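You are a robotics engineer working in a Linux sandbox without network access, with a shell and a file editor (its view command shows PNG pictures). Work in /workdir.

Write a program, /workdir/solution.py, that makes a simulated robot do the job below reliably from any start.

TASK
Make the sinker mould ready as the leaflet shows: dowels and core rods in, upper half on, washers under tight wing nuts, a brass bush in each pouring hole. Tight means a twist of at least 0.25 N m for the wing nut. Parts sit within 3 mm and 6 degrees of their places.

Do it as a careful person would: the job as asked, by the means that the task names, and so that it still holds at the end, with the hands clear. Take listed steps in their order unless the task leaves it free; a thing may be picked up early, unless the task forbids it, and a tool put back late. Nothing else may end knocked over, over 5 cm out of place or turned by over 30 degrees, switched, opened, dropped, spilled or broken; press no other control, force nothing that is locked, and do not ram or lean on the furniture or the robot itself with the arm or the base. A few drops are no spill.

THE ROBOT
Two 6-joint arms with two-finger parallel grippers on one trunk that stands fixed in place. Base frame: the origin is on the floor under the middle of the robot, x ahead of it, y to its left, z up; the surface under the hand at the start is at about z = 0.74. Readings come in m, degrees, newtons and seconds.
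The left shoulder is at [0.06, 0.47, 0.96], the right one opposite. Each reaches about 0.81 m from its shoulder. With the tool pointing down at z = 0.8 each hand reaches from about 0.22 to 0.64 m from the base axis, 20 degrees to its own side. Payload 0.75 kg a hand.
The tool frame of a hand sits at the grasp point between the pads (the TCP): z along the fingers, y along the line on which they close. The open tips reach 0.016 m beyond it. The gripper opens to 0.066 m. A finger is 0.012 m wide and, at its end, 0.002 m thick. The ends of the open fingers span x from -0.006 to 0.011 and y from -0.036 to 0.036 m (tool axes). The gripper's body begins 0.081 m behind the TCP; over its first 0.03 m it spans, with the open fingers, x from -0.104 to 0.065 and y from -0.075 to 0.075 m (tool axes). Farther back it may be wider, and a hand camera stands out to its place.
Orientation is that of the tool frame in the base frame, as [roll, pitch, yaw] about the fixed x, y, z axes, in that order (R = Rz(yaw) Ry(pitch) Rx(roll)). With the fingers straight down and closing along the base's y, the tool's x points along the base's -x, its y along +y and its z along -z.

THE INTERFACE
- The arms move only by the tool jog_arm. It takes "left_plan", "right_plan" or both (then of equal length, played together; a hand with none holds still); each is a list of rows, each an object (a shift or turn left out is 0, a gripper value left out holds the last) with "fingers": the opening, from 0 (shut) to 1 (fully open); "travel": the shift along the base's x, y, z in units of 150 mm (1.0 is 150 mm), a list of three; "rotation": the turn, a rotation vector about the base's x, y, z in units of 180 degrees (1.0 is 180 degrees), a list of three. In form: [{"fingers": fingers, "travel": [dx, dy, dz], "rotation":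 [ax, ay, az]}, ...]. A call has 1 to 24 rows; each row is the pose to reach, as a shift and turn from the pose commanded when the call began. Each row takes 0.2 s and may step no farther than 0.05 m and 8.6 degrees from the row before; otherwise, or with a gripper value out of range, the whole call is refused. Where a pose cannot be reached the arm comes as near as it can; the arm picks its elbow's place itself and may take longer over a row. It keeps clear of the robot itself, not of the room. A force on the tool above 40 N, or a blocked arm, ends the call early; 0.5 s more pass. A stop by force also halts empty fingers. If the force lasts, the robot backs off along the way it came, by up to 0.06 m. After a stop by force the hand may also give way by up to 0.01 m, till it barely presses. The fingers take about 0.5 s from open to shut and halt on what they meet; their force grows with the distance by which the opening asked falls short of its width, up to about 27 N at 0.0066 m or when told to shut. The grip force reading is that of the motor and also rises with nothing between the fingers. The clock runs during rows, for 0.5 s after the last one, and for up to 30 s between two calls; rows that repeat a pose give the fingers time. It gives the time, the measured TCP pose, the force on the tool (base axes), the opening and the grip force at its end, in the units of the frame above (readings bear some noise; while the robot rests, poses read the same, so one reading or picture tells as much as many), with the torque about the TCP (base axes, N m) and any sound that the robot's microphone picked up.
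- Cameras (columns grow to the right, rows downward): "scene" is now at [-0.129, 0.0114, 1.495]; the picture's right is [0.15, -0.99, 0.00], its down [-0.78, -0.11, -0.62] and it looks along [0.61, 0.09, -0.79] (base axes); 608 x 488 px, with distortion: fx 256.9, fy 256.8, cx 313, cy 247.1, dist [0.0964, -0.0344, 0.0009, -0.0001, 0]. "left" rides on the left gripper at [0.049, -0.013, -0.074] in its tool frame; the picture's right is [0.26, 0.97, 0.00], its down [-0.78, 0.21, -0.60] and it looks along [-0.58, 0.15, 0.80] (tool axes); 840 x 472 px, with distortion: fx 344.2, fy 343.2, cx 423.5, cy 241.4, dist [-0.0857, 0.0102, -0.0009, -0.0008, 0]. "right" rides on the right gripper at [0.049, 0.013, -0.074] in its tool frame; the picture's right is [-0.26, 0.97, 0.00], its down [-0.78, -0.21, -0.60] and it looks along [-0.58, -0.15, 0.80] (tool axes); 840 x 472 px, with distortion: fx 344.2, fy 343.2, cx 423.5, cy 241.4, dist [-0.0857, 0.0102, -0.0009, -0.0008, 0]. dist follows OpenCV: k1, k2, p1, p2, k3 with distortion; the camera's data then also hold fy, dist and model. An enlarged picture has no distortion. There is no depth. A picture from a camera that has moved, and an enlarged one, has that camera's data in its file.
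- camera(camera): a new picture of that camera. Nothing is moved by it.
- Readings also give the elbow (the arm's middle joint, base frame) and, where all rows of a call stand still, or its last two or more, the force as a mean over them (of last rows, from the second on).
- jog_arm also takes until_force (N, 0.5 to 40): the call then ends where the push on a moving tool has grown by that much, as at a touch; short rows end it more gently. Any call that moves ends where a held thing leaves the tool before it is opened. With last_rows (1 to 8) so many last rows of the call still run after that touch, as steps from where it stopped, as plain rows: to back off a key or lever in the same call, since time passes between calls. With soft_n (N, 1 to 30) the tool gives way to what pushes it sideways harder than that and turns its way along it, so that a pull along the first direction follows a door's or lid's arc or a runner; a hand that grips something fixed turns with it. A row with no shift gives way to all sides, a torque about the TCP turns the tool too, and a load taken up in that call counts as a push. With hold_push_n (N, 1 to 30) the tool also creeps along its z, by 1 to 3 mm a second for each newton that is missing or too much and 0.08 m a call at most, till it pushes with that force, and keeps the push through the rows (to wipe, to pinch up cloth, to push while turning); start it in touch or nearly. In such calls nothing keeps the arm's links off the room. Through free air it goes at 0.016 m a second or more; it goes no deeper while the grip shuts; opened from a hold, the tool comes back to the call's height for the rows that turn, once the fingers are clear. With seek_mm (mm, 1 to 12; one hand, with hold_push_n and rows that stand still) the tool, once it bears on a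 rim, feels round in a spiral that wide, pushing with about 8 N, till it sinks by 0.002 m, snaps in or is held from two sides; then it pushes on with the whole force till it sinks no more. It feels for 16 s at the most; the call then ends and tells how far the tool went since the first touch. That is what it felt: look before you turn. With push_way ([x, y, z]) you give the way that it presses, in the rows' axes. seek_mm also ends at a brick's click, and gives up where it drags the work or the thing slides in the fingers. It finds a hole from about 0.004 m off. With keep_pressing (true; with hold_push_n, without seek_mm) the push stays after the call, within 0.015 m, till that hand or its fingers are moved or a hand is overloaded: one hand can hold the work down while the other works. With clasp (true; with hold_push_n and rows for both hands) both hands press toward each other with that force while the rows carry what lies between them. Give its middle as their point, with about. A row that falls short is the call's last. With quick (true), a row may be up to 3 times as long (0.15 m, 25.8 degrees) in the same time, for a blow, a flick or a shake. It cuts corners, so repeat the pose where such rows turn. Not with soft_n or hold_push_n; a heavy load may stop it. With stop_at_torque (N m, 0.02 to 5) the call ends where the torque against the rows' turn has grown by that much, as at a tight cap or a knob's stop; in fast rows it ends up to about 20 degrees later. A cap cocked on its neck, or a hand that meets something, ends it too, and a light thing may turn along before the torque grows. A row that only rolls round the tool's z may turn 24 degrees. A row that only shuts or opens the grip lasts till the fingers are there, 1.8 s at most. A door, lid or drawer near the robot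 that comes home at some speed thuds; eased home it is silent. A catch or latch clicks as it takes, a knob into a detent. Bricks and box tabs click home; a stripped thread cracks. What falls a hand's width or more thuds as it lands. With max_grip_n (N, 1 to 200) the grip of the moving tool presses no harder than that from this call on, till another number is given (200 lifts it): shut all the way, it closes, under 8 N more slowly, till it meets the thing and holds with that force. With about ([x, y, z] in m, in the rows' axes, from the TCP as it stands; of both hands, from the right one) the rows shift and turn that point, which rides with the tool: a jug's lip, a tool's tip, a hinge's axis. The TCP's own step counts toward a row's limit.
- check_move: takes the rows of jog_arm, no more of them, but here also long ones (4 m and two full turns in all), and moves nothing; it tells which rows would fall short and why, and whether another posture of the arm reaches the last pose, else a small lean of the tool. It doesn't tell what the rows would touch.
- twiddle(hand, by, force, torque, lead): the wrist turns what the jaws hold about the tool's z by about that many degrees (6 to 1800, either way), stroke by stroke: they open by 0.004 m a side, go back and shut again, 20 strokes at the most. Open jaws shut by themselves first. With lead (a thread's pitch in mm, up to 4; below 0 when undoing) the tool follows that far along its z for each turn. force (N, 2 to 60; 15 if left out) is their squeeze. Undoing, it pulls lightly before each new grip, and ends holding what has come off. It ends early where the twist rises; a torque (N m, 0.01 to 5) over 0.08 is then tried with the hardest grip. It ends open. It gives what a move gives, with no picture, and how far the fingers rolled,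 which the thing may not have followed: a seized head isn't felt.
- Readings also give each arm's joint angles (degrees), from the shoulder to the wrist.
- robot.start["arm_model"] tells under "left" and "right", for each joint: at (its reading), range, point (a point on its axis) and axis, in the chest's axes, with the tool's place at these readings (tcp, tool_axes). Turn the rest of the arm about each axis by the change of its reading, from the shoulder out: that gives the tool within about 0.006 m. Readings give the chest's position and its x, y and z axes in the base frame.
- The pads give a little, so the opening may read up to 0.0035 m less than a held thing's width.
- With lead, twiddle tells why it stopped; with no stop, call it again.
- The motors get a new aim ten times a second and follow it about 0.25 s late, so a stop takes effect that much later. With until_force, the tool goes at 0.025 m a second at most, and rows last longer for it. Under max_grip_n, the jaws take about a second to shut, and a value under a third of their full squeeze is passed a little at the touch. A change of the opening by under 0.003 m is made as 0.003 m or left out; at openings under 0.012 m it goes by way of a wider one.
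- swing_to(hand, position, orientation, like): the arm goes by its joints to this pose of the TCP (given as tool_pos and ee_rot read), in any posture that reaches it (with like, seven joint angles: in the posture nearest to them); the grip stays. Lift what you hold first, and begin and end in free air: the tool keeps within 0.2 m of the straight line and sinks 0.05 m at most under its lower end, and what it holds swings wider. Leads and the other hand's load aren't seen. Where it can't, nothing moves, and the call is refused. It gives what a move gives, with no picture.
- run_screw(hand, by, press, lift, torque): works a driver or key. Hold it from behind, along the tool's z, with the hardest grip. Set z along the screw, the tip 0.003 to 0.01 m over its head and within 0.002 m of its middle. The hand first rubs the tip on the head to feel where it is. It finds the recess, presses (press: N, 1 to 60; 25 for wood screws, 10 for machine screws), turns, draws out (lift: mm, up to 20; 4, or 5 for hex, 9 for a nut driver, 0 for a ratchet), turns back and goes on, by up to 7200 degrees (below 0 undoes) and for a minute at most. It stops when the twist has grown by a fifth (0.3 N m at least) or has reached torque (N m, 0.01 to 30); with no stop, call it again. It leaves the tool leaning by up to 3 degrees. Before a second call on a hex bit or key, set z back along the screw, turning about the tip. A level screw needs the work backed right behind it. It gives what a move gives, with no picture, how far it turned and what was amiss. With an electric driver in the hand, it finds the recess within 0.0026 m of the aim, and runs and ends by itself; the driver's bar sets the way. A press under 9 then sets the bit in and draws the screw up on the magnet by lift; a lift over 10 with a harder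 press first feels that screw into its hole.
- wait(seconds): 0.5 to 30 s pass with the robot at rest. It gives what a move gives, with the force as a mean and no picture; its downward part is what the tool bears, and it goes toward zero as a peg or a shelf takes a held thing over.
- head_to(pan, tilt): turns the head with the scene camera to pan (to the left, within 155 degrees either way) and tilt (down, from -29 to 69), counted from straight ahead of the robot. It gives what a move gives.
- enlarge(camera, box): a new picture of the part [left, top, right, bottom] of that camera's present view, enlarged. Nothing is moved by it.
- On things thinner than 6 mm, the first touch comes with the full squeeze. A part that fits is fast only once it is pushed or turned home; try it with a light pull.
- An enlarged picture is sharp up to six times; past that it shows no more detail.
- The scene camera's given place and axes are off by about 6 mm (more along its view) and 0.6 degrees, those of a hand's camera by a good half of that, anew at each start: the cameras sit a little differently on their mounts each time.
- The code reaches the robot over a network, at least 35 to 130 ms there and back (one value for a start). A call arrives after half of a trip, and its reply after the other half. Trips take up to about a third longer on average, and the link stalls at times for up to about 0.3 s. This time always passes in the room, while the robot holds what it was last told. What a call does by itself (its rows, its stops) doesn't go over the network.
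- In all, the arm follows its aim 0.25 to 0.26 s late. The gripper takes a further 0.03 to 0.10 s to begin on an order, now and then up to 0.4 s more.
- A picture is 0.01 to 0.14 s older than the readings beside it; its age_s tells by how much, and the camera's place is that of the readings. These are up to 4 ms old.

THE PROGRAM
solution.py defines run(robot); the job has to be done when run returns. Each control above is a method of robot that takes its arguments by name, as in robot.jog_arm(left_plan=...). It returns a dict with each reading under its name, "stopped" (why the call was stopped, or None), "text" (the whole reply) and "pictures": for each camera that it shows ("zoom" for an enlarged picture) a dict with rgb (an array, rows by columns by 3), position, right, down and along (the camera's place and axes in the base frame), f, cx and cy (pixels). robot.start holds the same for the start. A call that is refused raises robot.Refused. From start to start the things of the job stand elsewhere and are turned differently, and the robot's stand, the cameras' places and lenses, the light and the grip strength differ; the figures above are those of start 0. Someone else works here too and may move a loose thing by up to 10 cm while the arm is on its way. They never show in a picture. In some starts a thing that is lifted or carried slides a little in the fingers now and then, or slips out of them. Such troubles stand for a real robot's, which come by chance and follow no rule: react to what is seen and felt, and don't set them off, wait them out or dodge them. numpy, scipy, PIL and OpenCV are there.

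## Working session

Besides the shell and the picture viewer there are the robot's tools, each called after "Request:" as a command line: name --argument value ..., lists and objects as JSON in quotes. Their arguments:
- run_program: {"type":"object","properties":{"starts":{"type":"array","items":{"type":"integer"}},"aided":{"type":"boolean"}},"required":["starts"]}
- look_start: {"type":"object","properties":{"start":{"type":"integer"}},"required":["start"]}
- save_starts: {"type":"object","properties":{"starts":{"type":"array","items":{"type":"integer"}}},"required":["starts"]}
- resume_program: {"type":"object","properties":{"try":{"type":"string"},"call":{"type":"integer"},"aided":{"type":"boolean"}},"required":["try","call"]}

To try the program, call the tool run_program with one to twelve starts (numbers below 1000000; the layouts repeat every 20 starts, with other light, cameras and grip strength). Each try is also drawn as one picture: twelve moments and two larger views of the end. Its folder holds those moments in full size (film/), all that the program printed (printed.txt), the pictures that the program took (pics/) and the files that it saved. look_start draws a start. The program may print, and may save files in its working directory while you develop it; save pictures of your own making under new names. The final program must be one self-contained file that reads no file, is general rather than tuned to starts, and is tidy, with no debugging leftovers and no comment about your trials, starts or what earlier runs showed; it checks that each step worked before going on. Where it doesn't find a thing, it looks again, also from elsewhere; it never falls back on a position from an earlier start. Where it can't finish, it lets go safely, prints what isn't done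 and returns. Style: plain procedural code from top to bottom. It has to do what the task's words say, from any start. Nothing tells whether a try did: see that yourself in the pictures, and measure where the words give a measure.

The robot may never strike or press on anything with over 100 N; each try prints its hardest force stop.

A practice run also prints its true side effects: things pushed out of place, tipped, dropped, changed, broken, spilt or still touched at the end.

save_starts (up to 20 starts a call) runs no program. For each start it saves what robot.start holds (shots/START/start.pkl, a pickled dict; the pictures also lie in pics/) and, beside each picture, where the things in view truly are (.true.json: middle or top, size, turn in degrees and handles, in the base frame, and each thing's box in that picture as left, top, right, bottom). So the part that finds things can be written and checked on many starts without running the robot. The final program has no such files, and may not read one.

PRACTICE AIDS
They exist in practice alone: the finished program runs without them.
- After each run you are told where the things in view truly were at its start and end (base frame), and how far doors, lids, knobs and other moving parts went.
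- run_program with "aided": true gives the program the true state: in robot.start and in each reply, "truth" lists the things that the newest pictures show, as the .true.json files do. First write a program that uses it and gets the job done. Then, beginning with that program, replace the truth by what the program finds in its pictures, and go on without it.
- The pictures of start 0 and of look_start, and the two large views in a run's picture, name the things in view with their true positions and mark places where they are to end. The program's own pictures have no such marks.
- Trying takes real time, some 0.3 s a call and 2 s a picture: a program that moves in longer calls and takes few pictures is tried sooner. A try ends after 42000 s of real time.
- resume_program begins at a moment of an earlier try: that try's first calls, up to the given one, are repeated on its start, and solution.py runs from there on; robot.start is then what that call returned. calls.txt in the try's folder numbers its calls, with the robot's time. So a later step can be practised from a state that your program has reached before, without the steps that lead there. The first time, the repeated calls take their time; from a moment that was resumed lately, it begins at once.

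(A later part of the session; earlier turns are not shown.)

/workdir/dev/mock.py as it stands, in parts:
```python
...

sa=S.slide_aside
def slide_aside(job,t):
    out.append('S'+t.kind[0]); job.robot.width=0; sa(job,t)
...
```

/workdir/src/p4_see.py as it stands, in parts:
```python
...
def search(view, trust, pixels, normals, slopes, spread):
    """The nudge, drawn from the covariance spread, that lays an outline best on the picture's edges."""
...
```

```bash
cd /workdir; cat src/p7_move.py src/p3_arm.py; cat dev/e6.py; cat dev/mk.sh
```

```text
# ---------------------------------------------------------------- moving

PARKED = {hand: pose([0.25, SHOULDER[hand][1], 1.05]) @ DOWN for hand in HANDS}
# A load is carried with the arm well bent: in a stretched arm the joints' friction reads as a great force.
LADEN_REACH = 0.555


def take_reply(job, hand, reply):
    arm = job.arms[hand]
    note_readings(job, reply)
    if reply["stopped"] or "out of reach" in reply["text"]:
        arm.aim, arm.astray = arm.q, True
        raise Trouble(f"the {hand} arm stopped: {reply['stopped'] or 'out of reach'}")


def send(job, hand, aims, opening=None, **options):
    """Commands the joint angles in aims one after the other, slowly under a load."""
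    arm = job.arms[hand]
    start, poses, longest = chain(hand, arm.aim)[0], [], (0.011, 0.04) if arm.load else (0.04, 0.146)
    for a, b in zip([arm.aim] + aims, aims):
        count = 1
        while True:
            path = [chain(hand, a + (b - a) * i / count)[0] for i in range(count + 1)]
            steps = np.array([gap(*pair) for pair in zip(path[1:], path)])
            excess = (np.linalg.norm(steps.reshape(-1, 2, 3), axis=2) / longest).max()
            if excess <= 1:
                break
            count = int(count * excess) + 1
        poses += path[1:]
    grip = {}
    if opening is not None:
        arm.asked = min(opening, FULL_OPENING)
        grip["fingers"] = arm.asked / FULL_OPENING
    while poses:
        steps = [gap(T, start) for T in poses[:20]]
        rows = [dict(travel=list(d[:3] / 0.15), rotation=list(d[3:] / np.pi), **grip) for d in steps]
        take_reply(job, hand, job.robot.jog_arm(**{hand + "_plan": rows}, **options))
        start, poses = poses[len(steps) - 1], poses[20:]
    arm.aim = aims[-1]


def swing(job, hand, aim):
    """Commands joint angles directly, after which the commanded pose is known for sure."""
    arm, T = job.arms[hand], chain(hand, aim)[0]
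    angles = Rotation.from_matrix(T[:3, :3]).as_euler("xyz", degrees=True)
    like = np.insert(aim / DEG * ([1] * 6 if hand == "right" else [-1, 1, 1, -1, 1, -1]), 2, 0)
    for _ in range(3):
        reply = job.robot.swing_to(hand=hand, position=list(T[:3, 3]), orientation=list(angles), like=list(like))
        if arm.held or "left the tool" not in (reply["stopped"] or ""):
            break
    take_reply(job, hand, reply)
    arm.aim, arm.astray = aim, False


def aim_for(arm, hand, q, last):
    """The command under which the joints come from the readings last to rest at q, for all their sag and friction."""
    arm.way = np.where(np.abs(q - last) > 0.02 * DEG, np.sign(q - last), arm.way)
    return q + yielding(hand, q, arm.load) + arm.way * FRICTION_LAG


def follow(job, hand, path, rest=0, **options):
    """Goes through a list of joint readings; a joint that turns back has its slack taken up first."""
    arm = job.arms[hand]
    before = arm.way
    aims = [aim_for(arm, hand, path[0], arm.q)]
    if (arm.way != before)[1:3].any():
        aims.insert(0, arm.q + yielding(hand, arm.q, arm.load) + 0.7 * arm.way * FRICTION_LAG)
    aims += [aim_for(arm, hand, q, last) for q, last in zip(path[1:], path)]
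    send(job, hand, aims + aims[-1:] * rest, **options)


def creep(job, hand, T, point=TIP):
    """Makes a short move that brings a point of the tool exactly to its place.

    The shoulder sticks too much for that, so it stays as it is where a slight lean of the tool makes up for it;
    the lean is slighter with the upper half, which jams on its dowels unless it is level.
    """
    arm, q = job.arms[hand], solve(job, hand, T)
    tool, points, axes = chain(hand, q)
    effect = np.vstack([np.cross(axes, apply(tool, point) - points).T / 0.01, axes.T])
    change = np.insert(np.linalg.lstsq(np.delete(effect, 1, 1), -effect[:, 1], rcond=None)[0], 1, 1) * (arm.q[1] - q[1])
    if np.linalg.norm(axes.T @ change) < (1 if arm.load else 3) * DEG and abs(change[1]) < (0.6 if arm.load else 2) * DEG:
        q += change
        arm.way[1] = 0
    swing(job, hand, aim_for(arm, hand, q, arm.q))


def line_to(job, hand, T, pace):
    """The joint readings along the straight way to T, about pace apart and kept within the joints' range."""
    start = tool_of(job, hand)
    d = gap(T, start)
    count = int(max(np.linalg.norm(d[:3]) / pace, np.linalg.norm(d[3:]) / (6 * DEG))) + 1
    path = readings_for(job, hand, [nudge(start, d * (i + 1) / count) for i in range(count)])[0]
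    return list(np.clip(np.unwrap([job.arms[hand].q, *path], axis=0)[1:], JOINT_LOW, JOINT_HIGH))


def glide(job, hand, T, pace=10 * MM, rest=1):
    solve(job, hand, T)
    follow(job, hand, line_to(job, hand, T, pace), rest)


def set_jaws(job, hand, opening):
    send(job, hand, [job.arms[hand].aim], opening)


def is_rolled(T):
    return abs(T[2, 1]) > 0.6


def lifted(job, hand, T, height, most=LONGEST_REACH - 2 * MM):
    """T raised along the fingers' faces, and drawn toward the shoulder as far as it would reach beyond most."""
    T = pose(height * (EZ if is_rolled(T) else unit(EZ - T[2, 1] * T[:3, 1]))) @ T
    excess = readings_for(job, hand, T)[1] - most
    return pose(max(excess, 0) * unit(SHOULDER[hand] - apply(T, -WRIST_TO_TCP * EZ))) @ T


def lift(job, hand, height, pace=10 * MM):
    """Draws a hand up from where it is, as well as its joints allow."""
    follow(job, hand, line_to(job, hand, lifted(job, hand, tool_of(job, hand), height), pace), rest=1)


def route_to(job, hand, q):
    """Joint readings that lead to q, over whatever stands in the way."""
    arm, heights = job.arms[hand], room_of(job).body
    points = np.vstack(hand_points(FULL_OPENING) + hand_points(0)[:1])
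    if arm.held:
        points = np.vstack([points, apply(arm.held.T, FORMS[arm.held.kind].point[::5])])
    ends, routes = [tool_of(job, hand), tool_of(job, hand, q)], []
    most = LADEN_REACH if arm.load else LONGEST_REACH - 2 * MM
    for floor in TABLE + np.array([0, 0.07, 0.1, 0.13, 0.17, 0.22, 0.3]):
        rises = [max(0, floor - apply(T, points)[:, 2].min()) for T in ends]
        corners = [readings_for(job, hand, lifted(job, hand, T, rise, most))[0] for T, rise in zip(ends, rises)]
        corners = [arm.q] + [np.clip(corner, JOINT_LOW, JOINT_HIGH) for corner in corners] + [q]
        poses = np.array([tool_of(job, hand, a + (b - a) * share) for a, b, count in zip(corners, corners[1:], (4, 30, 4))
                          for share in np.linspace(0, 1, count)])
        space, wanted = headroom(heights, poses, points), 0.022
        for T, there in zip(ends, space[[0, -1]]):
            away = np.linalg.norm((poses - T)[:, :2] @ np.array([[0.05, 0], [0, 0.05], [0, 0], [1, 1]]), axis=1).max(-1)
            wanted = np.minimum(wanted, there - 3 * MM + 0.5 * away)
        routes.append((min(0, (space - wanted).min(), plinth_room(poses).min() + 5 * MM), corners[1:]))
        if routes[-1][0] == 0:
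            break
    return max(routes, key=lambda way: way[0])[1]


def regain(job, hand):
    """After a stop, lifts the hand and gives it a known command again."""
    arm = job.arms[hand]
    if arm.astray:
        arm.way = np.zeros(6)
        lift(job, hand, np.clip(TABLE + (0.12 if arm.load else 0.2) - tool_of(job, hand)[2, 3], 0.001, 0.09))
        swing(job, hand, aim_for(arm, hand, arm.q, arm.q))


def go(job, hand, q, opening=None):
    regain(job, hand)
    arm, path = job.arms[hand], []
    for corner in route_to(job, hand, q):
        if np.abs(corner - (path[-1] if path else arm.q)).max() > 0.3 * DEG:
            path.append(corner)
    arm.parked = False
    follow(job, hand, path or [q], rest=1, opening=opening)


def park(job, hand):
    if not job.arms[hand].parked:
        go(job, hand, joints_for(hand, PARKED[hand])[0])
        job.arms[hand].parked = True


def travel(job, hand, T, opening=None):
    """Takes a hand to a pose in free air, with the other one out of the way."""
    q = solve(job, hand, T)
    park(job, HANDS[1 - HANDS.index(hand)])
    go(job, hand, q, opening)

# ---------------------------------------------------------------- the arms

SHOULDER = {"left": np.array([0.06, 0.47, 0.96]), "right": np.array([0.06, -0.47, 0.96])}
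UPPER_ARM, FOREARM, WRIST_TO_TCP = np.array([0.06, 0, 0.3]), 0.3, 0.2
JOINT_AXES = (2, 1, 1, 0, 1, 0)
JOINT_LOW, JOINT_HIGH = np.array([[-100, -70, 20, -130, 10, -174], [100, 70, 165, 130, 124, 174]]) * DEG
LONGEST_REACH = 0.599
STIFFNESS = np.array([43, 265, 227, 10, 37, 10.4])
FRICTION_LAG = np.array([0.11, 1.1, 0.45, 0.1, 0.25, 0.15]) * DEG
DOWN = spin(1, np.pi)


def chain(hand, q):
    """The tool's pose, and a point on the axis and the axis of each joint, at the joint angles q."""
    links = (SHOULDER[hand], 0 * EX, UPPER_ARM, FOREARM * EX, 0 * EX, 0 * EX)
    T, points, axes = np.eye(4), [], []
    for link, axis, angle in zip(links, JOINT_AXES, q - [0, 0, np.pi / 2, 0, 0, 0]):
        T = T @ pose(link) @ spin(axis, angle)
        points.append(T[:3, 3])
        axes.append(T[:3, axis])
    return T @ pose(WRIST_TO_TCP * EX) @ spin(1, np.pi / 2), np.array(points), np.array(axes)


def joints_for(hand, T):
    """The joint angles for one tool pose or many, and how far the wrist then is from the shoulder."""
    wrist = T[..., :3, 3] - WRIST_TO_TCP * T[..., :3, 2] - SHOULDER[hand]
    reach = np.linalg.norm(wrist, axis=-1)
    upper, crook = np.linalg.norm(UPPER_ARM), np.arctan2(UPPER_ARM[0], UPPER_ARM[2])
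    waist = np.arctan2(wrist[..., 1], wrist[..., 0])
    shoulder = (np.arctan2(np.hypot(wrist[..., 0], wrist[..., 1]), wrist[..., 2]) - crook
                - np.arccos(np.clip((upper ** 2 + reach ** 2 - FOREARM ** 2) / (2 * upper * reach), -1, 1)))
    elbow = np.pi + crook - np.arccos(np.clip((upper ** 2 + FOREARM ** 2 - reach ** 2) / (2 * upper * FOREARM), -1, 1))
    M = spin(1, np.pi / 2 - shoulder - elbow) @ spin(2, -waist) @ T @ spin(1, -np.pi / 2)
    return np.stack([waist, shoulder, elbow, np.arctan2(M[..., 1, 0], -M[..., 2, 0]),
                     np.arccos(np.clip(M[..., 0, 0], -1, 1)), np.arctan2(M[..., 0, 1], M[..., 0, 2])], -1), reach


def yielding(hand, q, load, pull=(0, 0, 0)):
    """How far the joints give way under the arm's weight, a load (kg) and a pull (N) that the tool exerts."""
    T, points, axes = chain(hand, q)
    torque = np.zeros(6)
    for place, count, force in ((points[2], 2, 16.6 * EZ), (points[3], 3, 4.9 * EZ),
                                (T[:3, 3], 6, (0.7 + 9.8 * load) * EZ + pull)):
        torque[:count] += (axes[:count] * np.cross(place - points[:count], force)).sum(1)
    return torque / STIFFNESS


# The filter's state: the scene camera's error, then for each arm the errors of its joints' zeros, of its stand,
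# what is left over near its present posture and the error of its camera's mount, then a nudge for each thing.
SCENE = slice(0, 6)
ZEROS, STAND, LOCAL, MOUNT = ({hand: slice(6 + 24 * i + 6 * k, 12 + 24 * i + 6 * k) for i, hand in enumerate(HANDS)}
                              for k in range(4))
FIRST_THING = 54
LOCAL_DOUBT = doubt(0.45, 0.13)


def stand_of(job, hand):
    return nudge(pose(SHOULDER[hand]), job.error[STAND[hand]]) @ pose(-SHOULDER[hand])


def tool_of(job, hand, q=None):
    """Where the tool truly is when the joints read q, or now."""
    q = job.arms[hand].q if q is None else q
    return nudge(stand_of(job, hand) @ chain(hand, q + job.error[ZEROS[hand]])[0], job.error[LOCAL[hand]])


def readings_for(job, hand, T):
    """What the joints read with the tool truly at one pose or many, and the wrist's reach."""
    local = job.error[LOCAL[hand]]
    T = np.array(T)
    T[..., :3, :3] = turn(-local[3:]) @ T[..., :3, :3]
    T[..., :3, 3] -= local[:3]
    q, reach = joints_for(hand, inverse(stand_of(job, hand)) @ T)
    return (q - job.error[ZEROS[hand]] + np.pi) % (2 * np.pi) - np.pi, reach


def solve(job, hand, T):
    q, reach = readings_for(job, hand, T)
    if np.any(reach > LONGEST_REACH) or np.any(q < JOINT_LOW) or np.any(q > JOINT_HIGH):
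        raise Trouble(f"out of the {hand} hand's reach")
    return q


def tool_sway(job, hand, point):
    """How errors of the state nudge the tool, about point."""
    T, points, axes = chain(hand, job.arms[hand].q + job.error[ZEROS[hand]])
    M = np.zeros((6, len(job.P)))
    M[:, ZEROS[hand]] = np.vstack([np.cross(axes, point - points).T, axes.T])
    M[:, STAND[hand]] = lever(SHOULDER[hand], point)
    M[:, LOCAL[hand]] = lever(T[:3, 3], point)
    return M


def loosen(job, hand, keep):
    """Forgets all but the share keep of what is known about the arm's error near its last posture."""
    part = LOCAL[hand]
    job.error[part] *= keep
    job.P[part] *= keep
    job.P[:, part] *= keep
    job.P[part, part] += (1 - keep ** 2) * LOCAL_DOUBT


def note_posture(job, hand, T):
    arm = job.arms[hand]
    moved = gap(T, arm.read)
    loosen(job, hand, np.exp(-np.linalg.norm(moved[:3]) / 0.25 - np.linalg.norm(moved[3:]) / 1.5))
    arm.read, arm.q = T, joints_for(hand, T)[0]


def read_pose(reply, hand):
    return pose(reply[hand + "_tool_pos"], Rotation.from_euler("xyz", reply[hand + "_ee_rot"], degrees=True).as_matrix())


def note_readings(job, reply):
    for hand, arm in job.arms.items():
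        note_posture(job, hand, read_pose(reply, hand))
        arm.opening, arm.force = reply[hand + "_opening"], np.array(reply[hand + "_wrist_force"])
        arm.torque = -arm.read[:3, 2] @ reply[hand + "_moment"]

MOST_IDLE=4
cd /workdir; if [ "$1" = e0 ]; then cat src/p[1-9]_*.py dev/aid.py > solution.py; else cat src/p[1-9]_*.py dev/aid.py dev/trace.py dev/$1.py dev/logwrap.py > solution.py; fi; python3 dev/undef.py
```

```bash
cd /workdir; bash dev/w.sh 042_start149 317 420 200 | head -70; cat dev/w.sh; cat dev/trace.py | head -120
```

```text
[317]   see rod held 0.82 w85 [-0.1, 0.1, -0.1, -0.3, 0.4, -0.4] err[-5.9, 0.3, 0.3] tilt 91/1
[317] INSERT [34.0, 4.5, 32.0]
[319]   see rod held 0.81 w87 [-0.1, -0.1, -0.0, -0.3, -0.4, 0.2] err[-6.5, 1.3, -0.4] tilt 90/2
[324]   see rod held 0.81 w85 [0.0, -0.0, 0.0, 0.0, -0.2, 0.0] err[-5.7, 1.4, -0.8] tilt 89/2
[324]   misfit [[-0.9, 0.3, 4.0], [-0.9, 0.3, 5.2]] F [ 3.9 -7.3 -0.6]
[327]   misfit [[-0.9, -0.5, 5.5], [-1.0, -0.6, 6.5]] F [ 4.9 -8.  -0.7]
[330]   misfit [[1.3, 0.5, 6.1], [1.2, 0.4, 7.1]] F [ 4.5 -7.6 -0.2]
[333]   misfit [[0.0, -0.4, 5.2], [-0.1, -0.5, 6.5]] F [ 4.7 -6.9  0.1]
[334]   misfit [[-0.8, -1.0, 2.0], [-0.9, -1.0, 3.8]] F [ 5.  -6.5  0.1]
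[335]   misfit [[-0.2, -1.5, 1.4], [-0.3, -1.5, 3.8]] F [ 4.8 -8.   6.2]
[336]   misfit [[0.8, -2.4, 1.3], [0.7, -2.3, 5.0]] F [ 4.1 -6.6  7.3]
[336]   misfit [[0.8, -2.4, 1.3], [0.7, -2.3, 5.0]] F [ 4.1 -6.6  7.3]
[340]   see rod held 0.74 w86 [0.1, -0.1, 0.4, -0.9, 1.2, 0.3] err[-6.3, 0.3, 1.1] tilt 88/1
[340]   misfit [[-0.6, 0.4, 4.6], [-0.9, 0.2, 5.9]] F [ 4.2 -7.2 -0.2]
[343]   misfit [[0.4, -0.4, 5.5], [0.4, -0.4, 6.8]] F [ 4.8 -7.3 -0.1]
[346]   misfit [[0.2, 0.4, 6.2], [0.1, 0.3, 7.3]] F [ 5.2 -6.8 -0.4]
[347]   misfit [[-0.8, -0.5, 1.9], [-0.8, -0.5, 3.8]] F [ 4.6 -7.5 -0.3]
[348]   misfit [[0.1, -1.2, 0.9], [-0.1, -1.3, 3.7]] F [ 4.8 -7.9  5.8]
[349]   misfit [[1.0, -2.1, 0.9], [0.7, -2.1, 5.1]] F [ 3.8 -5.8  8.3]
[349]   misfit [[1.0, -2.1, 0.9], [0.7, -2.1, 5.1]] F [ 3.8 -5.8  8.3]
[353]   see rod held 0.73 w87 [0.3, -0.0, 0.6, -0.2, 2.6, 0.1] err[-6.9, 1.2, 0.9] tilt 90/2
[353]   misfit [[-0.6, 1.1, 4.9], [-0.8, 0.9, 5.1]] F [ 4.3 -5.7  0.1]
[356]   misfit [[0.5, 0.1, 6.2], [0.5, 0.2, 6.5]] F [ 5.  -7.1  0.1]
[359]   misfit [[-0.5, -1.4, 6.9], [-0.6, -1.5, 7.2]] F [ 3.8 -7.1 -0.3]
[362]   misfit [[-0.4, -0.3, 6.2], [-0.4, -0.3, 6.4]] F [ 2.9 -6.4  0.7]
[363]   misfit [[-0.2, -0.0, 2.1], [-0.3, -0.1, 3.2]] F [ 4.4 -6.7 -0.6]
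[364]   misfit [[0.5, -0.9, 0.7], [0.3, -1.0, 2.9]] F [ 5.7 -5.9  6. ]
[365]   misfit [[0.9, -2.0, 0.9], [0.5, -2.0, 4.5]] F [ 4.3 -6.   7. ]
[365]   misfit [[0.9, -2.0, 0.9], [0.5, -2.0, 4.5]] F [ 4.3 -6.   7. ]
[369]   see rod held 0.77 w88 [0.5, 0.1, 0.9, -0.3, 2.8, -0.1] err[-6.3, 1.6, 0.1] tilt 91/2
[369]   misfit [[-0.2, 1.4, 4.2], [-0.1, 1.5, 3.6]] F [ 4.3 -5.8 -0.4]
[372]   misfit [[0.9, -0.6, 7.6], [0.8, -0.6, 6.8]] F [ 5.3 -6.3  0.5]
[375]   misfit [[-0.4, 0.7, 5.4], [-0.3, 0.7, 4.6]] F [ 4.7 -6.4  0.6]
[378]   misfit [[0.8, 0.0, 7.1], [0.9, 0.1, 6.4]] F [ 4.9 -6.   0.1]
[381]   misfit [[-0.9, -0.2, 6.7], [-0.7, -0.1, 5.8]] F [ 4.  -8.  -0.3]
[384]   misfit [[-0.0, -0.3, 7.2], [-0.0, -0.3, 6.5]] F [ 4.1 -6.   0.3]
[385]   misfit [[0.3, 0.0, 1.8], [0.2, -0.0, 2.4]] F [ 4.6 -5.5 -0.4]
[386]   misfit [[0.6, -1.5, 1.2], [0.4, -1.6, 2.8]] F [ 4.7 -6.5  5.8]
[387]   misfit [[1.2, -2.5, 1.4], [0.9, -2.5, 4.8]] F [ 3.8 -3.7  8.5]
[387]   misfit [[1.2, -2.5, 1.4], [0.9, -2.5, 4.8]] F [ 3.8 -3.7  8.5]
[391]   see rod held 0.76 w87 [0.4, 0.0, 0.8, -0.1, 2.5, -0.1] err[-6.6, 1.0, 0.6] tilt 91/2
[391]   misfit [[-0.3, 0.8, 4.5], [-0.2, 0.8, 4.0]] F [ 3.9 -6.5  0.8]
[394]   misfit [[0.5, -0.5, 7.6], [0.6, -0.4, 6.5]] F [ 3.8 -6.2  1.2]
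[397]   misfit [[0.3, 0.5, 6.5], [0.3, 0.6, 5.5]] F [ 4.3 -6.7  0.1]
[400]   misfit [[0.5, -0.6, 6.7], [0.5, -0.6, 6.0]] F [ 4.5 -6.  -0.2]
[403]   misfit [[-0.3, -0.5, 6.8], [-0.3, -0.6, 5.9]] F [ 3.9 -5.6  0.3]
[406]   misfit [[-0.0, 0.3, 6.3], [-0.0, 0.4, 5.4]] F [ 5.3 -6.8 -0.4]
[407]   misfit [[-0.5, 0.1, 2.0], [-0.6, 0.0, 2.3]] F [ 4.3 -6.3 -1. ]
[408]   misfit [[0.8, -1.7, 1.0], [0.5, -1.9, 2.8]] F [ 4.7 -6.5  5.9]
[409]   misfit [[1.3, -2.2, 1.8], [1.1, -2.2, 5.7]] F [ 3.7 -2.5  9.3]
[409]   misfit [[1.3, -2.2, 1.8], [1.1, -2.2, 5.7]] F [ 3.7 -2.5  9.3]
[413]   see rod held 0.77 w87 [0.6, -0.0, 0.9, -0.0, 3.2, 0.0] err[-6.7, 1.6, 0.0] tilt 91/2
[413]   misfit [[-1.2, 0.9, 3.9], [-1.2, 0.8, 3.4]] F [ 4.2 -6.2 -1. ]
[416]   misfit [[0.2, -0.1, 7.1], [0.4, 0.1, 5.9]] F [ 4.1 -7.  -0.4]
[417]   misfit [[0.3, -0.1, 2.1], [0.3, -0.1, 2.4]] F [ 4.2 -6.6 -0.8]
[418]   misfit [[0.5, -2.1, 1.6], [0.4, -2.2, 3.4]] F [ 2.9 -6.4  4.8]
[419]   misfit [[0.4, -2.4, 2.5], [0.0, -2.5, 6.9]] F [ 0.1 -2.7 10.3]
[419]   misfit [[0.4, -2.4, 2.5], [0.0, -2.5, 6.9]] F [ 0.1 -2.7 10.3]
!! the rod does not go in
[419] CLEAR
# window of a log: w.sh run from to [width] [extra grep -v]
grep -v "^  File\|^    \|^Trace" /workdir/runs/$1/out.txt | awk -v a=$2 -v b=$3 '/^\[[0-9]/{n=substr($1,2)+0} n>=a&&n<=b' | grep -v "see base\|see mould\|see nut board\|see rod board${5:+\\|$5}" | cut -c1-${4:-150}

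# ---- tracing
PEND=[]; TRUTH=[]
def flush(job):
    while PEND: v,n=PEND.pop(); overlay(job,v,f'v{n}')
def wrap(name):
    def deco(f):
        old=globals()[name]; globals()[name]=lambda *a,**k: f(old,*a,**k)
    return deco
def P(job,*a): print(f'[{_n(job)}]',*a)
def mm(v): return np.round(np.asarray(v)*1e3,1).tolist()
def ck(job): flush(job); save(job,f'c{_n(job)}')
def terr(job,th):
    if th.T is None: return ''
    L=job.robot._log; T=place_of(job,th); tr=next((e[2]['truth'] for e in L[::-1] if 'truth' in e[2]),[])
    c=[(np.array(t['centre'])-(th.kind in('base','mould'))*.03*EZ,t['tilt']) for t in tr if NAMES.get(t['name'])==th.kind.replace('mould','base')]
    if not c: return f'tilt {angle_between(T[:3,2],EZ)/DEG:.0f}'
    p,tilt=min(c,key=lambda x:np.linalg.norm(x[0]-T[:3,3]))
    return f'err{mm(T[:3,3]-p)} tilt {angle_between(T[:3,2],EZ)/DEG:.0f}/{tilt:.0f}'
def nm(job,th): return f'{th.kind}#{job.things.index(th)}'
@wrap('look')
def _(old,job,hand,*a):
    flush(job); v=old(job,hand,*a); PEND.append((v,_n(job))); return v
@wrap('calibrate')
def _(old,job): old(job); P(job,'CALIBRATED',[(t.kind,terr(job,t)) for t in known(job,'base','upper')],(job.error[ZEROS['left']]/DEG).round(1),(job.error[ZEROS['right']]/DEG).round(1))
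@wrap('glance')
def _(old,job,p):
    flush(job); v=old(job,p); PEND.append((v,_n(job))); return v
@wrap('send')
def _(old,job,*a,**k): flush(job); return old(job,*a,**k)
@wrap('swing')
def _(old,job,*a,**k): flush(job); return old(job,*a,**k)
@wrap('follow_up')
def _(old,job,view,th,*a):
    T0=th.T; f=old(job,view,th,*a)
    P(job,'  see',th.kind,'held' if th.hand else '',f'{f.support:.2f} w{f.weight:.0f}' if f else 'NOT SEEN',np.round(gap(th.T,T0)*U6,1).tolist(),terr(job,th)); return f
@wrap('inspect')
def _(old,job,th):
    T0=th.T; old(job,th); P(job,'inspect' if th.sure else '!inspect',nm(job,th),th.sure,mm(T0[:3,3]),mm((th.T-T0)[:3,3]) if th.T is not None else None,terr(job,th))
@wrap('discover')
def _(old,job,view):
    m=missing(job); old(job,view)
    if m and len(m)<20: P(job,'discover',view.camera,[(nm(job,t),mm(t.T[:3,3])) if t.T is not None else nm(job,t) for t in m])
    elif m: P(job,'discover first, missing',[nm(job,t) for t in missing(job)])
@wrap('survey')
def _(old,job):
    ck(job); s=[t for t in loose(job) if t.sure]; old(job); import resource as R_; P(job,'SURVEY doubts',[nm(job,t) for t in s if not t.sure],'rss',R_.getrusage(R_.RUSAGE_SELF).ru_maxrss>>10); overlay(job,job.scene,f'v{_n(job)}')
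@wrap('pick_up')
def _(old,job,m,route):
    P(job,'PICK',nm(job,m.thing),mm(m.thing.T[:3,3]),'up',m.thing.T[2,:3].round(2).tolist(),m.hand,'grip',[g is m.grip for g in GRIPS[m.thing.kind]].index(True),f'cost {m.cost:.1f}/{m.effort:.1f}')
    return old(job,m,route)
@wrap('set_jaws')
def _(old,job,hand,o): old(job,hand,o); P(job,'  jaws',round(o*1e3,1),'->',round(job.arms[hand].opening*1e3,1),'N',job.robot._log[-1][2][hand+'_finger_force'])
@wrap('misfit')
def _(old,job,th,goal):
    r=old(job,th,goal); P(job,'  misfit',mm(r),'F',job.arms[th.hand].force if th.hand else ''); return r
@wrap('set_down')
def _(old,job,hand,route,i,turned):
    goal=route.places[i]@turned
    P(job,'SET DOWN',mm(goal[:3,3]),goal[2,:3].round(1),'q',(readings_for(job,hand,goal@inverse(job.arms[hand].held.T))[0]/DEG).round()); return old(job,hand,route,i,turned)
@wrap('insert')
def _(old,job,hand,seat): P(job,'INSERT',mm(seat[:3,3])); return old(job,hand,seat)
@wrap('note_seat')
def _(old,job,th,seats):
    L=inverse(job.base.T)@th.T; seat=min(seats,key=lambda s:np.linalg.norm((s-L)[:3,3]))
    r=old(job,th,seats)
    if np.linalg.norm((L-seat)[:3,3])<.015 and th.sure: P(job,'SEATED' if r else '!UNSEATED',nm(job,th),np.round(gap(L,seat)*U6,1)[:3].tolist(),round(angle_between(L[:3,2],seat[:3,2])/DEG,1)); return r
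@wrap('move_part')
def _(old,job,*a): ck(job); return old(job,*a)
@wrap('run_down')
def _(old,job,*a): ck(job); return old(job,*a)
@wrap('clear_hands')
def _(old,job): ck(job); P(job,'CLEAR'); return old(job)
@wrap('forget')
def _(old,job): print('!FORGET') if hasattr(job,'P') else 0; return old(job)
@wrap('on_stud')
def _(old,job,hand,nut,**k):
    y=yaw_of(nut.T); r=old(job,hand,nut,**k); P(job,'  on stud %.1f yaw %.0f (%.0f)'%(r/MM,yaw_of(nut.T)/DEG,y/DEG),terr(job,nut)); return r
@wrap('tighten')
def _(old,job,hand):
    n=len(job.robot._log); r=old(job,hand); P(job,'TIGHTEN',r,[e[2][hand+'_moment'][2] for e in job.robot._log[n:]]); return r
@wrap('drag')
def _(old,job,s):
    ck(job); P(job,'DRAG',s.hand,s.end,len(s.states),'tool z',s.grip[:3,2].round(2),'to',s.states[-1]*[1e3,1e3,1/DEG]); old(job,s)
    P(job,'  base at',mm(job.base.T[:2,3]),round(yaw_of(job.base.T)/DEG,1))
class Trouble(Exception):
    def __str__(s): return '!! '+s.args[0]
@wrap('has_caught')
def _(old,job,hand):
    T=tool_of(job,hand); F=job.arms[hand].force; r=old(job,hand); P(job,'CAUGHT' if r else '!NOT CAUGHT',mm((tool_of(job,hand)-T)[:3,3]),F,job.arms[hand].force); return r
```

```bash
cd /workdir; cat dev/ins.py; sed -i 's/S.slide_aside/S.push_aside/; s/def slide_aside/def push_aside/; s/S.push_aside=slide_aside/S.push_aside=push_aside/' dev/mock.py; sed -n 38,44p dev/mock.py; cat src/p2_forms.py
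```

```text
import sys,glob,re,collections
R=collections.defaultdict(list)
for f in sorted(glob.glob(f'/workdir/runs/{sys.argv[1]}_*/out.txt')):
    kind=None;n0=None
    for l in open(f):
        m=re.match(r'\[(\d+)\]',l); n=int(m[1]) if m else n
        if ' PICK ' in l: kind=l.split()[2].split('#')[0]
        if 'INSERT' in l: n0=n
        elif n0 and ('jaws' in l or l.startswith('!!')): R[kind].append(str(n-n0)+('!' if l.startswith('!!') else '')); n0=None
for k,v in R.items(): print(k,' '.join(v))

sa=S.push_aside
def push_aside(job,t):
    out.append('S'+t.kind[0]); job.robot.width=0; sa(job,t)
S.push_aside=push_aside
def on_stud(job,hand,nut,vague=False):
    nut.T=raised(nut.T,-.002); return (nut.T-job.base.T@nut.stud)[2,3]

# The mould base has its origin under the middle of its plate, x along the row of cavities and the ledge at -y.
BLOCK_Y, PLATE_TOP, BLOCK_TOP, UPPER_TOP, STUD_TOP = 18, 9.7, 32, 48, 60
STUD_X, DOWEL_X, DOWEL_Y = (-106, 106), (-89, 89), 15
CAVITY_X = (-68, -34, 0, 34, 68)
BOARD_TOP = 12


def base_pieces():
    y, z = BLOCK_Y, BLOCK_TOP
    pieces = [box(-130, 130, -55, 55, 0, PLATE_TOP, (0.05, 0.3, 0.5), "dark"),
              box(-84, 84, -45, y - 26, PLATE_TOP, 25, (0.1, 0.3, 0.3), "dark"),
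              box(-120, 120, y - 26, y + 26, PLATE_TOP, z, (0.3, 1, 1), "grey"),
              box(-84, 84, -45, -41.5, 25, 28, (0, 0.3, 0.3))]
    for i, x in enumerate(CAVITY_X):
        pieces.append(mark(oval(x, y, z, 6.5 + 0.74 * i, 9.7 + 1.1 * i), trust=0.7))
        pieces += [mark([(x + s, y + t * 16, z), (x + s, y + t * 25, z)], trust=0.5, closed=False)
                   for s in (-2.15, 2.15) for t in (-1, 1)]
    pieces += [round_bar(x, y, z, STUD_TOP - 0.5, 3.9, trust=(0.3, 0.7, 0.3)) for x in STUD_X]
    pieces += [mark(oval(x, y + DOWEL_Y, z, 5.1)) for x in DOWEL_X]
    pieces += [mark([(x, y - 26, 11), (x, y - 26, z - 1)], -EY, closed=False) for x in (-112, -100)]
    return pieces


def upper_pieces(y, z):
    """The upper half with its middle at y and z."""
    holes = [(x, y, 5.2) for x in CAVITY_X] + [(x, y, 4.7) for x in STUD_X] + [(x, y + DOWEL_Y, 5.3) for x in DOWEL_X]
    return [box(-120, 120, y - 26, y + 26, z - 8, z + 8, (0.3, 1, 1)),
            box(-120, 120, y - 26, y + 26, z + 7, z + 8, (0, 0, 0), "grey"),
            box(-112, -100, y - 25.9, y - 17, z + 7, z + 8.05, (0, 0, 1), "red"),
            *[mark(oval(*middle, z + 8, r)) for *middle, r in holes]]


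def nut_board_form():
    return shape(6, box(-130, 130, -110, 110, 0, BOARD_TOP, (0, 0.3, 1), "wood"),
                 box(-45, 45, -25, 1, BOARD_TOP, 22, (0.2, 0.5, 0.7)),
                 *[mark(oval(x, -12, 22, 5.6), trust=1.5) for x in (-25, 25)],
                 *[round_bar(x, -65, BOARD_TOP, 16.6, 2.6, trust=(0, 0.3, 0.3)) for x in (30, 90)],
                 *[round_bar(x, -65, BOARD_TOP, top, r, trust=(0, 0, 0)) for x in (-30, -90) for top, r in ((19, 7), (23, 2.6))])


def rod_board_form():
    return shape(6, box(-130, 130, -110, 110, 0, BOARD_TOP, (0, 0.3, 1), "wood"),
                 box(-115, 115, 52, 78, BOARD_TOP, 22, (0.2, 0.5, 0.7)),
                 box(-115, 115, -15, -9, BOARD_TOP, 16.5, (0.1, 0.3, 0.3)),
                 *[mark(oval(46 * i, 65, 22, 5.6), trust=1.5) for i in range(-2, 3)])


def nut_form():
    wing = np.array([(7.5, 0, -8.5), (18.2, 0, -0.4), (19.1, 0, 5.3), (17.3, 0, 9.2), (11.7, 0, 9.5), (6.7, 0, 0.6)])
    return shape(1.3, round_bar(0, 0, -10, -0.6, 7.8, colour="grey"),
                 *[loft(wing * [s, 1, 1] - 1.8 * EY, wing * [s, 1, 1] + 1.8 * EY, colour="grey") for s in (-1, 1)],
                 mark(oval(0, 0, -10, 4.55), -EZ, 0.7), mark(oval(0, 0, -0.6, 4.55), EZ, 0.7))


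def finger_form(side):
    """One finger in the tool's axes with the jaws shut; only its tip is true enough to be fitted."""
    mirror = np.array([1, side, 1])
    tip = np.array([(-1.75, 0, 16.7), (8.1, 0, 16.7), (8.1, 1.7, 16.7), (-1.75, 1.7, 16.7)]) * mirror
    waist = np.array([(-9.75, 2.2, -6.3), (12.85, 2.4, -6.3), (12.7, 11.7, -6.3), (-9.75, 11.7, -6.3)]) * mirror
    root = 2 * waist - tip
    heel = np.array([(-27, 7, -60), (21, 7, -60), (21, 38, -60), (-27, 38, -60)]) * mirror
    knuckle = [oval(8, -48, y, 18, count=12)[:, [0, 2, 1]] * mirror for y in (6, 28)]
    return shape(0.9, loft(waist, tip, True, (0, 1, 1)),
                 *[loft(*ends, trust=(0, 0, 0)) for ends in ((root, waist), (heel, root), knuckle)])


# A small part has its origin in its middle and z along its axis: up when it is seated, for a rod toward its tip.
FORMS = {
    "base": shape(4, *base_pieces()), "upper": shape(4, *upper_pieces(0, 0)),
    "mould": shape(4, *base_pieces(), *upper_pieces(BLOCK_Y, UPPER_TOP - 8)),
    "nut board": nut_board_form(), "rod board": rod_board_form(), "nut": nut_form(),
    "dowel": shape(1.5, round_bar(0, 0, -13, 13, 4.9, trust=(0.3, 1, 0.3), colour="dark"),
                   *[round_bar(0, 0, 13 * end, 15 * end, 4.9, 3.5, (0, 1, 0.8), "dark") for end in (-1, 1)]),
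    "washer": shape(1.5, round_bar(0, 0, -2, 2, 10.9, colour="dark"),
                    mark(oval(0, 0, 2, 4.5), EZ, 0.5), mark(oval(0, 0, -2, 4.5), -EZ, 0.5)),
    "rod": shape(2.5, dict(box(-6.5, 6.5, -6.5, 6.5, -44, -14, colour="orange"), rounding=1.15),
                 round_bar(0, 0, -14, 44, 2, trust=(0.3, 1, 0.7), colour="dark")),
    "bush": shape(2, round_bar(0, 0, -3.4, 11.2, 10.8, colour="brass"),
                  round_bar(0, 0, -11, -3.4, 4.5, trust=(1, 1, 0.3), colour="brass"),
                  mark(oval(0, 0, 11.2, 9.35), EZ), mark(oval(0, 0, -11, 2.5), -EZ)),
    "finger -": finger_form(-1), "finger +": finger_form(1),
    "gripper": shape(50, box(-115, 66, -22, 22, -130, -72), box(-25, 30, -80, 80, -130, -70),
                     box(-45, 45, -45, 45, -260, -100)),
}
# The base is called the mould once the upper half is on it.
BOARDS = ("nut board", "rod board")
FITTINGS = ("base", *BOARDS, "mould")
LARGE = FITTINGS + ("upper",)
ROUND = ("bush", "dowel", "washer")
PARTS = dict(dowel=2, rod=5, upper=1, washer=2, nut=2, bush=5)

# Where the parts belong, in the axes of the base.
SEATS = {"dowel": [pose(MM * np.array([x, BLOCK_Y + DOWEL_Y, BLOCK_TOP])) for x in DOWEL_X],
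         "rod": [pose(MM * np.array([x, 4.5, BLOCK_TOP])) @ spin(0, -np.pi / 2) for x in CAVITY_X],
         "upper": [pose(MM * np.array([0, BLOCK_Y, UPPER_TOP - 8]))],
         "washer": [pose(MM * np.array([x, BLOCK_Y, UPPER_TOP + 2])) for x in STUD_X],
         "nut": [pose(MM * np.array([x, BLOCK_Y, UPPER_TOP + 14])) for x in STUD_X],
         "bush": [pose(MM * np.array([x, BLOCK_Y, UPPER_TOP + 3.4])) for x in CAVITY_X]}
```

```bash
cd /workdir; cat > dev/rs.py <<'E'
import sys,glob,re,ast
# for each rod insertion: the lowering steps (handle, tip, y, Fz) and the outcome
for f in sorted(glob.glob(f'/workdir/runs/{sys.argv[1]}_*/out.txt')):
    kind=None; cur=None
    for l in open(f):
        if ' PICK ' in l: kind=l.split()[2].split('#')[0]; hand=l.split('up')[1].split(']')[1].split()[0]
        if kind!=sys.argv[2]: continue
        if 'INSERT' in l: cur=[]
        elif cur is not None:
            if 'held' in l: cur=[]
            m=re.search(r'misfit (\[\[.*\]\]) F \[(.*)\]',l)
            if m:
                a=ast.literal_eval(m[1]); F=[float(x) for x in m[2].split()]; cur.append((a[0][2],a[-1][2],a[0][0],F[2]))
            if 'SEATED' in l or l.startswith('!!'):
                print(f.split('/')[3][9:],hand[0],' '.join('%.1f/%.1f(%.0f)'%(c[0],c[1],c[3]) for c in cur[1:-1]),'x%.1f'%cur[-1][2] if cur else '',l.strip().split(' ',1)[1][:46]); cur=None
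E
python3 dev/rs.py 042 rod
```

```text
141 l 6.0/6.4(0) 6.8/7.1(-0) 3.4/3.3(0) 0.7/0.5(2) x0.5 SEATED rod#8 [-0.1, 0.7, 0.2] 0.3
141 l 7.6/7.1(0) 4.1/3.3(0) 0.7/-0.5(2) x-0.1 SEATED rod#9 [-0.2, -0.2, 0.5] 0.6
141 l 7.0/6.2(-0) 6.7/6.0(0) 3.1/2.2(-1) 1.1/-0.3(0) x0.1 SEATED rod#7 [-0.1, -0.6, 0.5] 0.6
141 l 7.2/6.7(0) 4.2/3.3(1) 2.0/0.9(0) -0.9/-2.5(4) x0.2 SEATED rod#5 [-0.6, 0.6, -0.3] 0.3
141 l 8.4/8.0(0) 2.8/2.3(-1) 7.6/7.1(0) 5.9/5.6(-1) 2.6/1.9(2) 2.5/1.7(2) -0.6/-1.9(1) x0.7 SEATED rod#6 [-0.3, 0.2, 0.4] 0.4Traceback (most recent call last):
  File "/workdir/dev/rs.py", line 6, in <module>
    if ' PICK ' in l: kind=l.split()[2].split('#')[0]; hand=l.split('up')[1].split(']')[1].split()[0]
                                                            ~~~~~~~~~~~~~~~~~~~~~~~~~~~~~~~~~~~~~~^^^
IndexError: list index out of range
```

```bash
cd /workdir; sed -i "s/hand=l.split('up')\[1\].split('\]')\[1\].split()\[0\]/hand='left' if ' left ' in l else 'right'/" dev/rs.py; python3 dev/rs.py 042 rod | awk '{n=NF; s=$1" "$2; for(i=3;i<=n;i++) a[i]=$i; k=0; for(i=3;i<=n;i++) if($i ~ /^x/) k=i; st=(k-4>3)?k-4:3; for(i=st;i<=n;i++) s=s" "$i; print s}'
```

```text
141 l 6.0/6.4(0) 6.8/7.1(-0) 3.4/3.3(0) 0.7/0.5(2) x0.5 SEATED rod#8 [-0.1, 0.7, 0.2] 0.3
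141 l 7.6/7.1(0) 4.1/3.3(0) 0.7/-0.5(2) x-0.1 SEATED rod#9 [-0.2, -0.2, 0.5] 0.6
141 l 7.0/6.2(-0) 6.7/6.0(0) 3.1/2.2(-1) 1.1/-0.3(0) x0.1 SEATED rod#7 [-0.1, -0.6, 0.5] 0.6
141 l 7.2/6.7(0) 4.2/3.3(1) 2.0/0.9(0) -0.9/-2.5(4) x0.2 SEATED rod#5 [-0.6, 0.6, -0.3] 0.3
141 l 5.9/5.6(-1) 2.6/1.9(2) 2.5/1.7(2) -0.6/-1.9(1) x0.7 SEATED rod#6 [-0.3, 0.2, 0.4] 0.4
142 l 7.4/6.7(0) 6.2/5.7(-0) 2.9/2.0(0) 1.5/0.4(-0) x0.3 SEATED rod#9 [-0.0, -0.2, -0.4] 0.9
142 l 7.4/6.9(0) 4.1/3.2(0) 0.7/-0.4(-1) x-0.4 SEATED rod#7 [0.2, -0.0, -0.3] 1.0
142 l 7.6/7.3(1) 3.3/2.7(0) 2.3/1.6(1) -0.6/-1.7(5) x0.5 SEATED rod#8 [-0.2, -1.0, -0.4] 1.2
142 l 6.4/5.9(-0) 3.1/2.2(-1) 0.5/-0.8(1) x-0.2 SEATED rod#6 [0.1, -0.4, -0.6] 0.8
142 l 4.7/4.1(1) 2.1/1.0(1) -1.1/-2.6(5) x0.4 SEATED rod#5 [-0.3, -0.2, -0.6] 0.9
144 l 2.9/2.5(-0) 0.6/0.0(0) x0.4 SEATED rod#8 [-0.2, 0.5, -1.1] 0.7
144 l 8.1/7.5(1) 6.8/6.2(1) 4.5/4.2(0) 1.0/0.5(0) x-0.4 SEATED rod#9 [0.4, 0.9, 0.2] 0.4
144 l 7.0/6.6(-0) 6.4/5.9(-0) 3.3/2.6(0) 1.3/0.5(-1) x1.1 SEATED rod#5 [-0.0, -0.3, 0.2] 0.4
144 l 5.5/5.3(-1) 4.0/3.9(-2) -0.3/-1.0(2) x1.3 SEATED rod#6 [0.1, -0.4, 0.3] 0.1
144 r 5.7/5.6(-0) 5.9/5.5(-0) 7.1/6.8(-1) 1.6/1.0(-0) x-0.7 SEATED rod#7 [-0.1, 0.8, -0.1] 0.5
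145 l 7.0/6.4(0) 6.7/6.1(1) 2.7/1.8(0) 0.8/-0.4(1) x0.2 SEATED rod#7 [0.0, -0.6, -0.2] 0.6
145 l 7.2/6.7(1) 6.5/6.1(0) 4.1/3.1(0) 1.1/0.1(1) x-0.2 SEATED rod#5 [0.0, 0.0, 0.2] 0.5
145 l 7.8/7.2(0) 7.1/6.6(-0) 3.1/2.3(-0) -0.2/-1.2(4) x-0.9 SEATED rod#8 [0.3, 0.8, 0.0] 0.5
145 l 7.1/6.7(1) 5.4/4.8(-0) 3.6/2.9(2) 1.2/0.4(2) x0.6 SEATED rod#9 [-0.0, -0.0, -0.2] 0.6
145 l 8.2/8.0(1) 4.0/3.5(-0) 1.7/1.1(-1) -0.7/-1.4(4) x0.7 SEATED rod#6 [-0.3, -0.4, 0.2] 0.3
146 l 7.5/7.4(1) 5.6/5.5(1) 2.1/1.9(0) -0.2/-0.7(2) x-0.3 SEATED rod#9 [0.2, 1.2, 0.3] 0.3
146 l 6.1/5.7(1) 4.8/4.4(0) 3.8/3.2(0) -0.9/-2.0(3) x0.1 SEATED rod#8 [0.2, -0.2, -0.0] 0.1
146 l 7.4/7.3(-0) 5.3/5.0(-0) 2.8/2.2(-0) -0.6/-1.8(3) x0.1 SEATED rod#5 [-0.0, -0.5, -0.1] 0.2
146 l 7.3/6.1(1) 6.8/5.6(0) 3.5/1.9(0) 1.4/-0.6(1) x0.2 SEATED rod#6 [0.2, 0.8, 0.2] 0.3
146 l 8.0/7.1(0) 6.8/5.9(-0) 4.0/2.7(1) 0.4/-1.1(1) x-0.1 SEATED rod#7 [-0.1, 1.1, -0.2] 0.3
148 l 4.2/5.7(0) 5.3/6.8(0) 3.2/4.9(0) 0.1/2.1(3) x0.4 SEATED rod#5 [0.3, -0.3, 0.0] 0.8
148 l 5.2/6.6(-0) 7.0/8.3(1) 5.1/5.2(0) 0.8/1.3(2) x0.5 SEATED rod#7 [0.4, 0.7, 0.3] 0.9
148 l 8.2/8.4(0) 6.0/6.2(-0) 1.3/1.8(0) -0.1/0.5(5) x-0.3 SEATED rod#8 [0.3, -0.5, 0.0] 1.1
148 l 5.9/6.4(-0) 1.3/2.0(-1) 1.4/2.4(0) -0.0/1.4(7) x0.5 SEATED rod#9 [0.1, 0.7, 0.4] 1.0
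148 l 7.4/7.9(0) 5.0/5.4(0) 3.5/4.1(1) 0.2/1.1(4) x0.6 SEATED rod#6 [-0.3, 0.0, -0.3] 0.1
149 l 5.0/6.0(0) 2.5/3.9(5) 1.9/4.2(8) 0.4/0.8(6) x0.4 SEATED rod#9 [0.1, -0.7, -0.0] 0.3
149 l 2.5/3.2(-1) 2.0/3.0(1) 0.5/2.2(6) x0.7 SEATED rod#7 [0.3, 0.6, 0.3] 0.4
149 l 4.4/4.8(-1) 1.8/2.5(4) 0.9/2.1(6) 0.7/2.5(9) x1.5 SEATED rod#8 [-0.1, 0.8, -0.1] 0.5
149 l 7.1/5.9(-0) 2.1/2.4(-1) 1.6/3.4(5) 2.5/6.9(10) x0.4 the rod does not go in
149 l 8.1/9.0(1) 3.1/4.0(-0) 2.6/3.8(0) 0.0/1.5(3) x0.1 SEATED rod#6 [-0.3, -0.0, -0.3] 0.7
149 l 4.8/3.9(-1) 2.1/2.7(3) 2.7/5.2(7) 4.1/10.3(9) x0.5 the rod does not go in
149 l 1.1/2.2(-1) 0.3/1.8(4) x0.0 SEATED rod#5 [-0.0, -0.8, -0.3] 0.4
150 l 6.4/6.4(1) 3.3/3.5(0) 1.2/1.5(5) 1.2/1.6(7) x0.7 SEATED rod#7 [-0.1, 0.4, 0.0] 0.9
150 l 5.8/5.8(0) 1.4/1.5(3) 1.5/1.6(5) 1.4/1.6(5) x-0.3 SEATED rod#5 [-0.1, 0.7, -0.1] 0.7
150 r 6.3/5.8(-1) 4.3/3.5(0) 1.0/-0.3(0) x-0.2 SEATED rod#9 [0.4, 0.6, -0.5] 0.4
150 r 5.7/5.0(0) 6.7/6.2(-1) 5.6/4.7(-0) 1.7/0.3(1) x1.1 SEATED rod#8 [-0.2, -0.1, -0.2] 1.0
150 r 6.4/6.1(-0) 6.3/5.8(1) 3.3/2.3(0) -1.2/-2.4(5) x-0.0 SEATED rod#6 [0.0, 0.2, -0.3] 0.2
152 l 6.0/5.5(0) 5.1/4.4(-0) 4.1/3.1(-0) 1.1/0.0(0) x-0.2 SEATED rod#9 [0.1, -1.4, -0.0] 0.4
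152 l 8.4/7.5(-0) 7.1/6.2(1) 3.1/2.0(0) -0.4/-1.6(-0) x-0.8 SEATED rod#5 [0.2, 0.1, -0.5] 0.8
152 l 5.8/5.9(-1) 2.4/2.3(-1) 1.7/1.4(-1) -0.7/-1.3(5) x1.2 SEATED rod#8 [0.0, -1.1, -0.3] 0.4
152 l 4.8/4.6(-1) 6.6/6.2(0) 2.6/2.0(-1) -0.2/-1.0(3) x-0.0 SEATED rod#7 [-0.1, 0.1, -1.0] 0.5
152 l 5.4/5.2(-1) 7.9/7.8(-0) 2.6/2.2(-1) 0.5/0.0(-1) x0.2 SEATED rod#6 [0.0, -0.5, -0.1] 0.3
153 l 7.2/7.1(1) 3.4/3.6(0) 0.2/0.6(6) x-0.2 SEATED rod#7 [0.1, -0.4, -0.9] 0.6
153 l 6.1/6.2(0) 2.2/2.4(-0) 0.3/0.7(4) x-0.2 SEATED rod#8 [-0.2, -0.4, -0.9] 0.7
153 l 6.5/6.7(0) 5.2/5.3(-0) 1.7/2.0(0) 0.6/1.2(5) x0.3 SEATED rod#5 [-0.2, -0.1, -0.6] 0.6
153 l 4.6/4.7(-0) 6.7/6.9(1) 1.8/2.1(0) 0.4/0.9(5) x-0.1 SEATED rod#9 [-0.2, -0.2, -0.9] 0.6
153 l 3.7/4.0(0) 4.7/4.9(-0) 2.5/2.9(1) 0.2/0.6(2) x0.0 SEATED rod#6 [-0.1, -0.4, -1.0] 0.9
156 l 5.8/5.8(-1) 6.2/6.2(0) 3.6/3.9(1) 0.5/1.1(5) x-0.0 SEATED rod#8 [0.0, 0.2, -0.2] 1.1
156 l 6.3/6.4(-0) 2.9/3.3(1) 0.9/1.7(1) 0.6/1.6(7) x0.4 SEATED rod#9 [0.2, 0.5, -0.4] 0.7
156 l 6.3/6.3(-1) 5.5/5.6(-1) 3.6/4.1(1) 0.3/1.2(5) x0.8 SEATED rod#6 [0.4, 0.3, 0.5] 0.5
156 l 7.8/8.0(-0) 3.7/4.2(0) 0.2/0.9(2) x0.1 SEATED rod#7 [0.0, 1.3, -0.1] 1.0
156 l 6.6/7.0(-0) 3.5/4.1(-1) 2.3/3.1(-0) 0.3/1.2(4) x-0.3 SEATED rod#5 [0.1, 0.3, 0.0] 0.8
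157 l 5.0/4.8(-0) 7.6/7.6(0) 3.5/3.3(0) 1.4/1.2(3) x-0.5 SEATED rod#6 [-0.1, 0.2, -0.1] 0.4
157 l 5.0/4.6(0) 1.9/1.4(2) -0.3/-1.1(3) x-0.3 SEATED rod#9 [0.2, 0.3, -0.3] 0.5
157 l 6.4/6.2(1) 6.7/6.6(0) 2.4/2.1(0) 0.7/0.2(3) x-0.4 SEATED rod#8 [0.3, -0.0, -0.1] 0.7
157 l 6.3/6.1(-0) 6.8/6.6(1) 2.6/1.8(-0) 0.1/-0.9(2) x-0.2 SEATED rod#7 [-0.1, 0.1, -0.2] 1.2
157 l 7.4/7.3(-0) 7.2/7.0(0) 2.0/1.7(-0) -0.0/-0.5(4) x-0.2 SEATED rod#5 [0.1, -0.0, -0.2] 0.5
```

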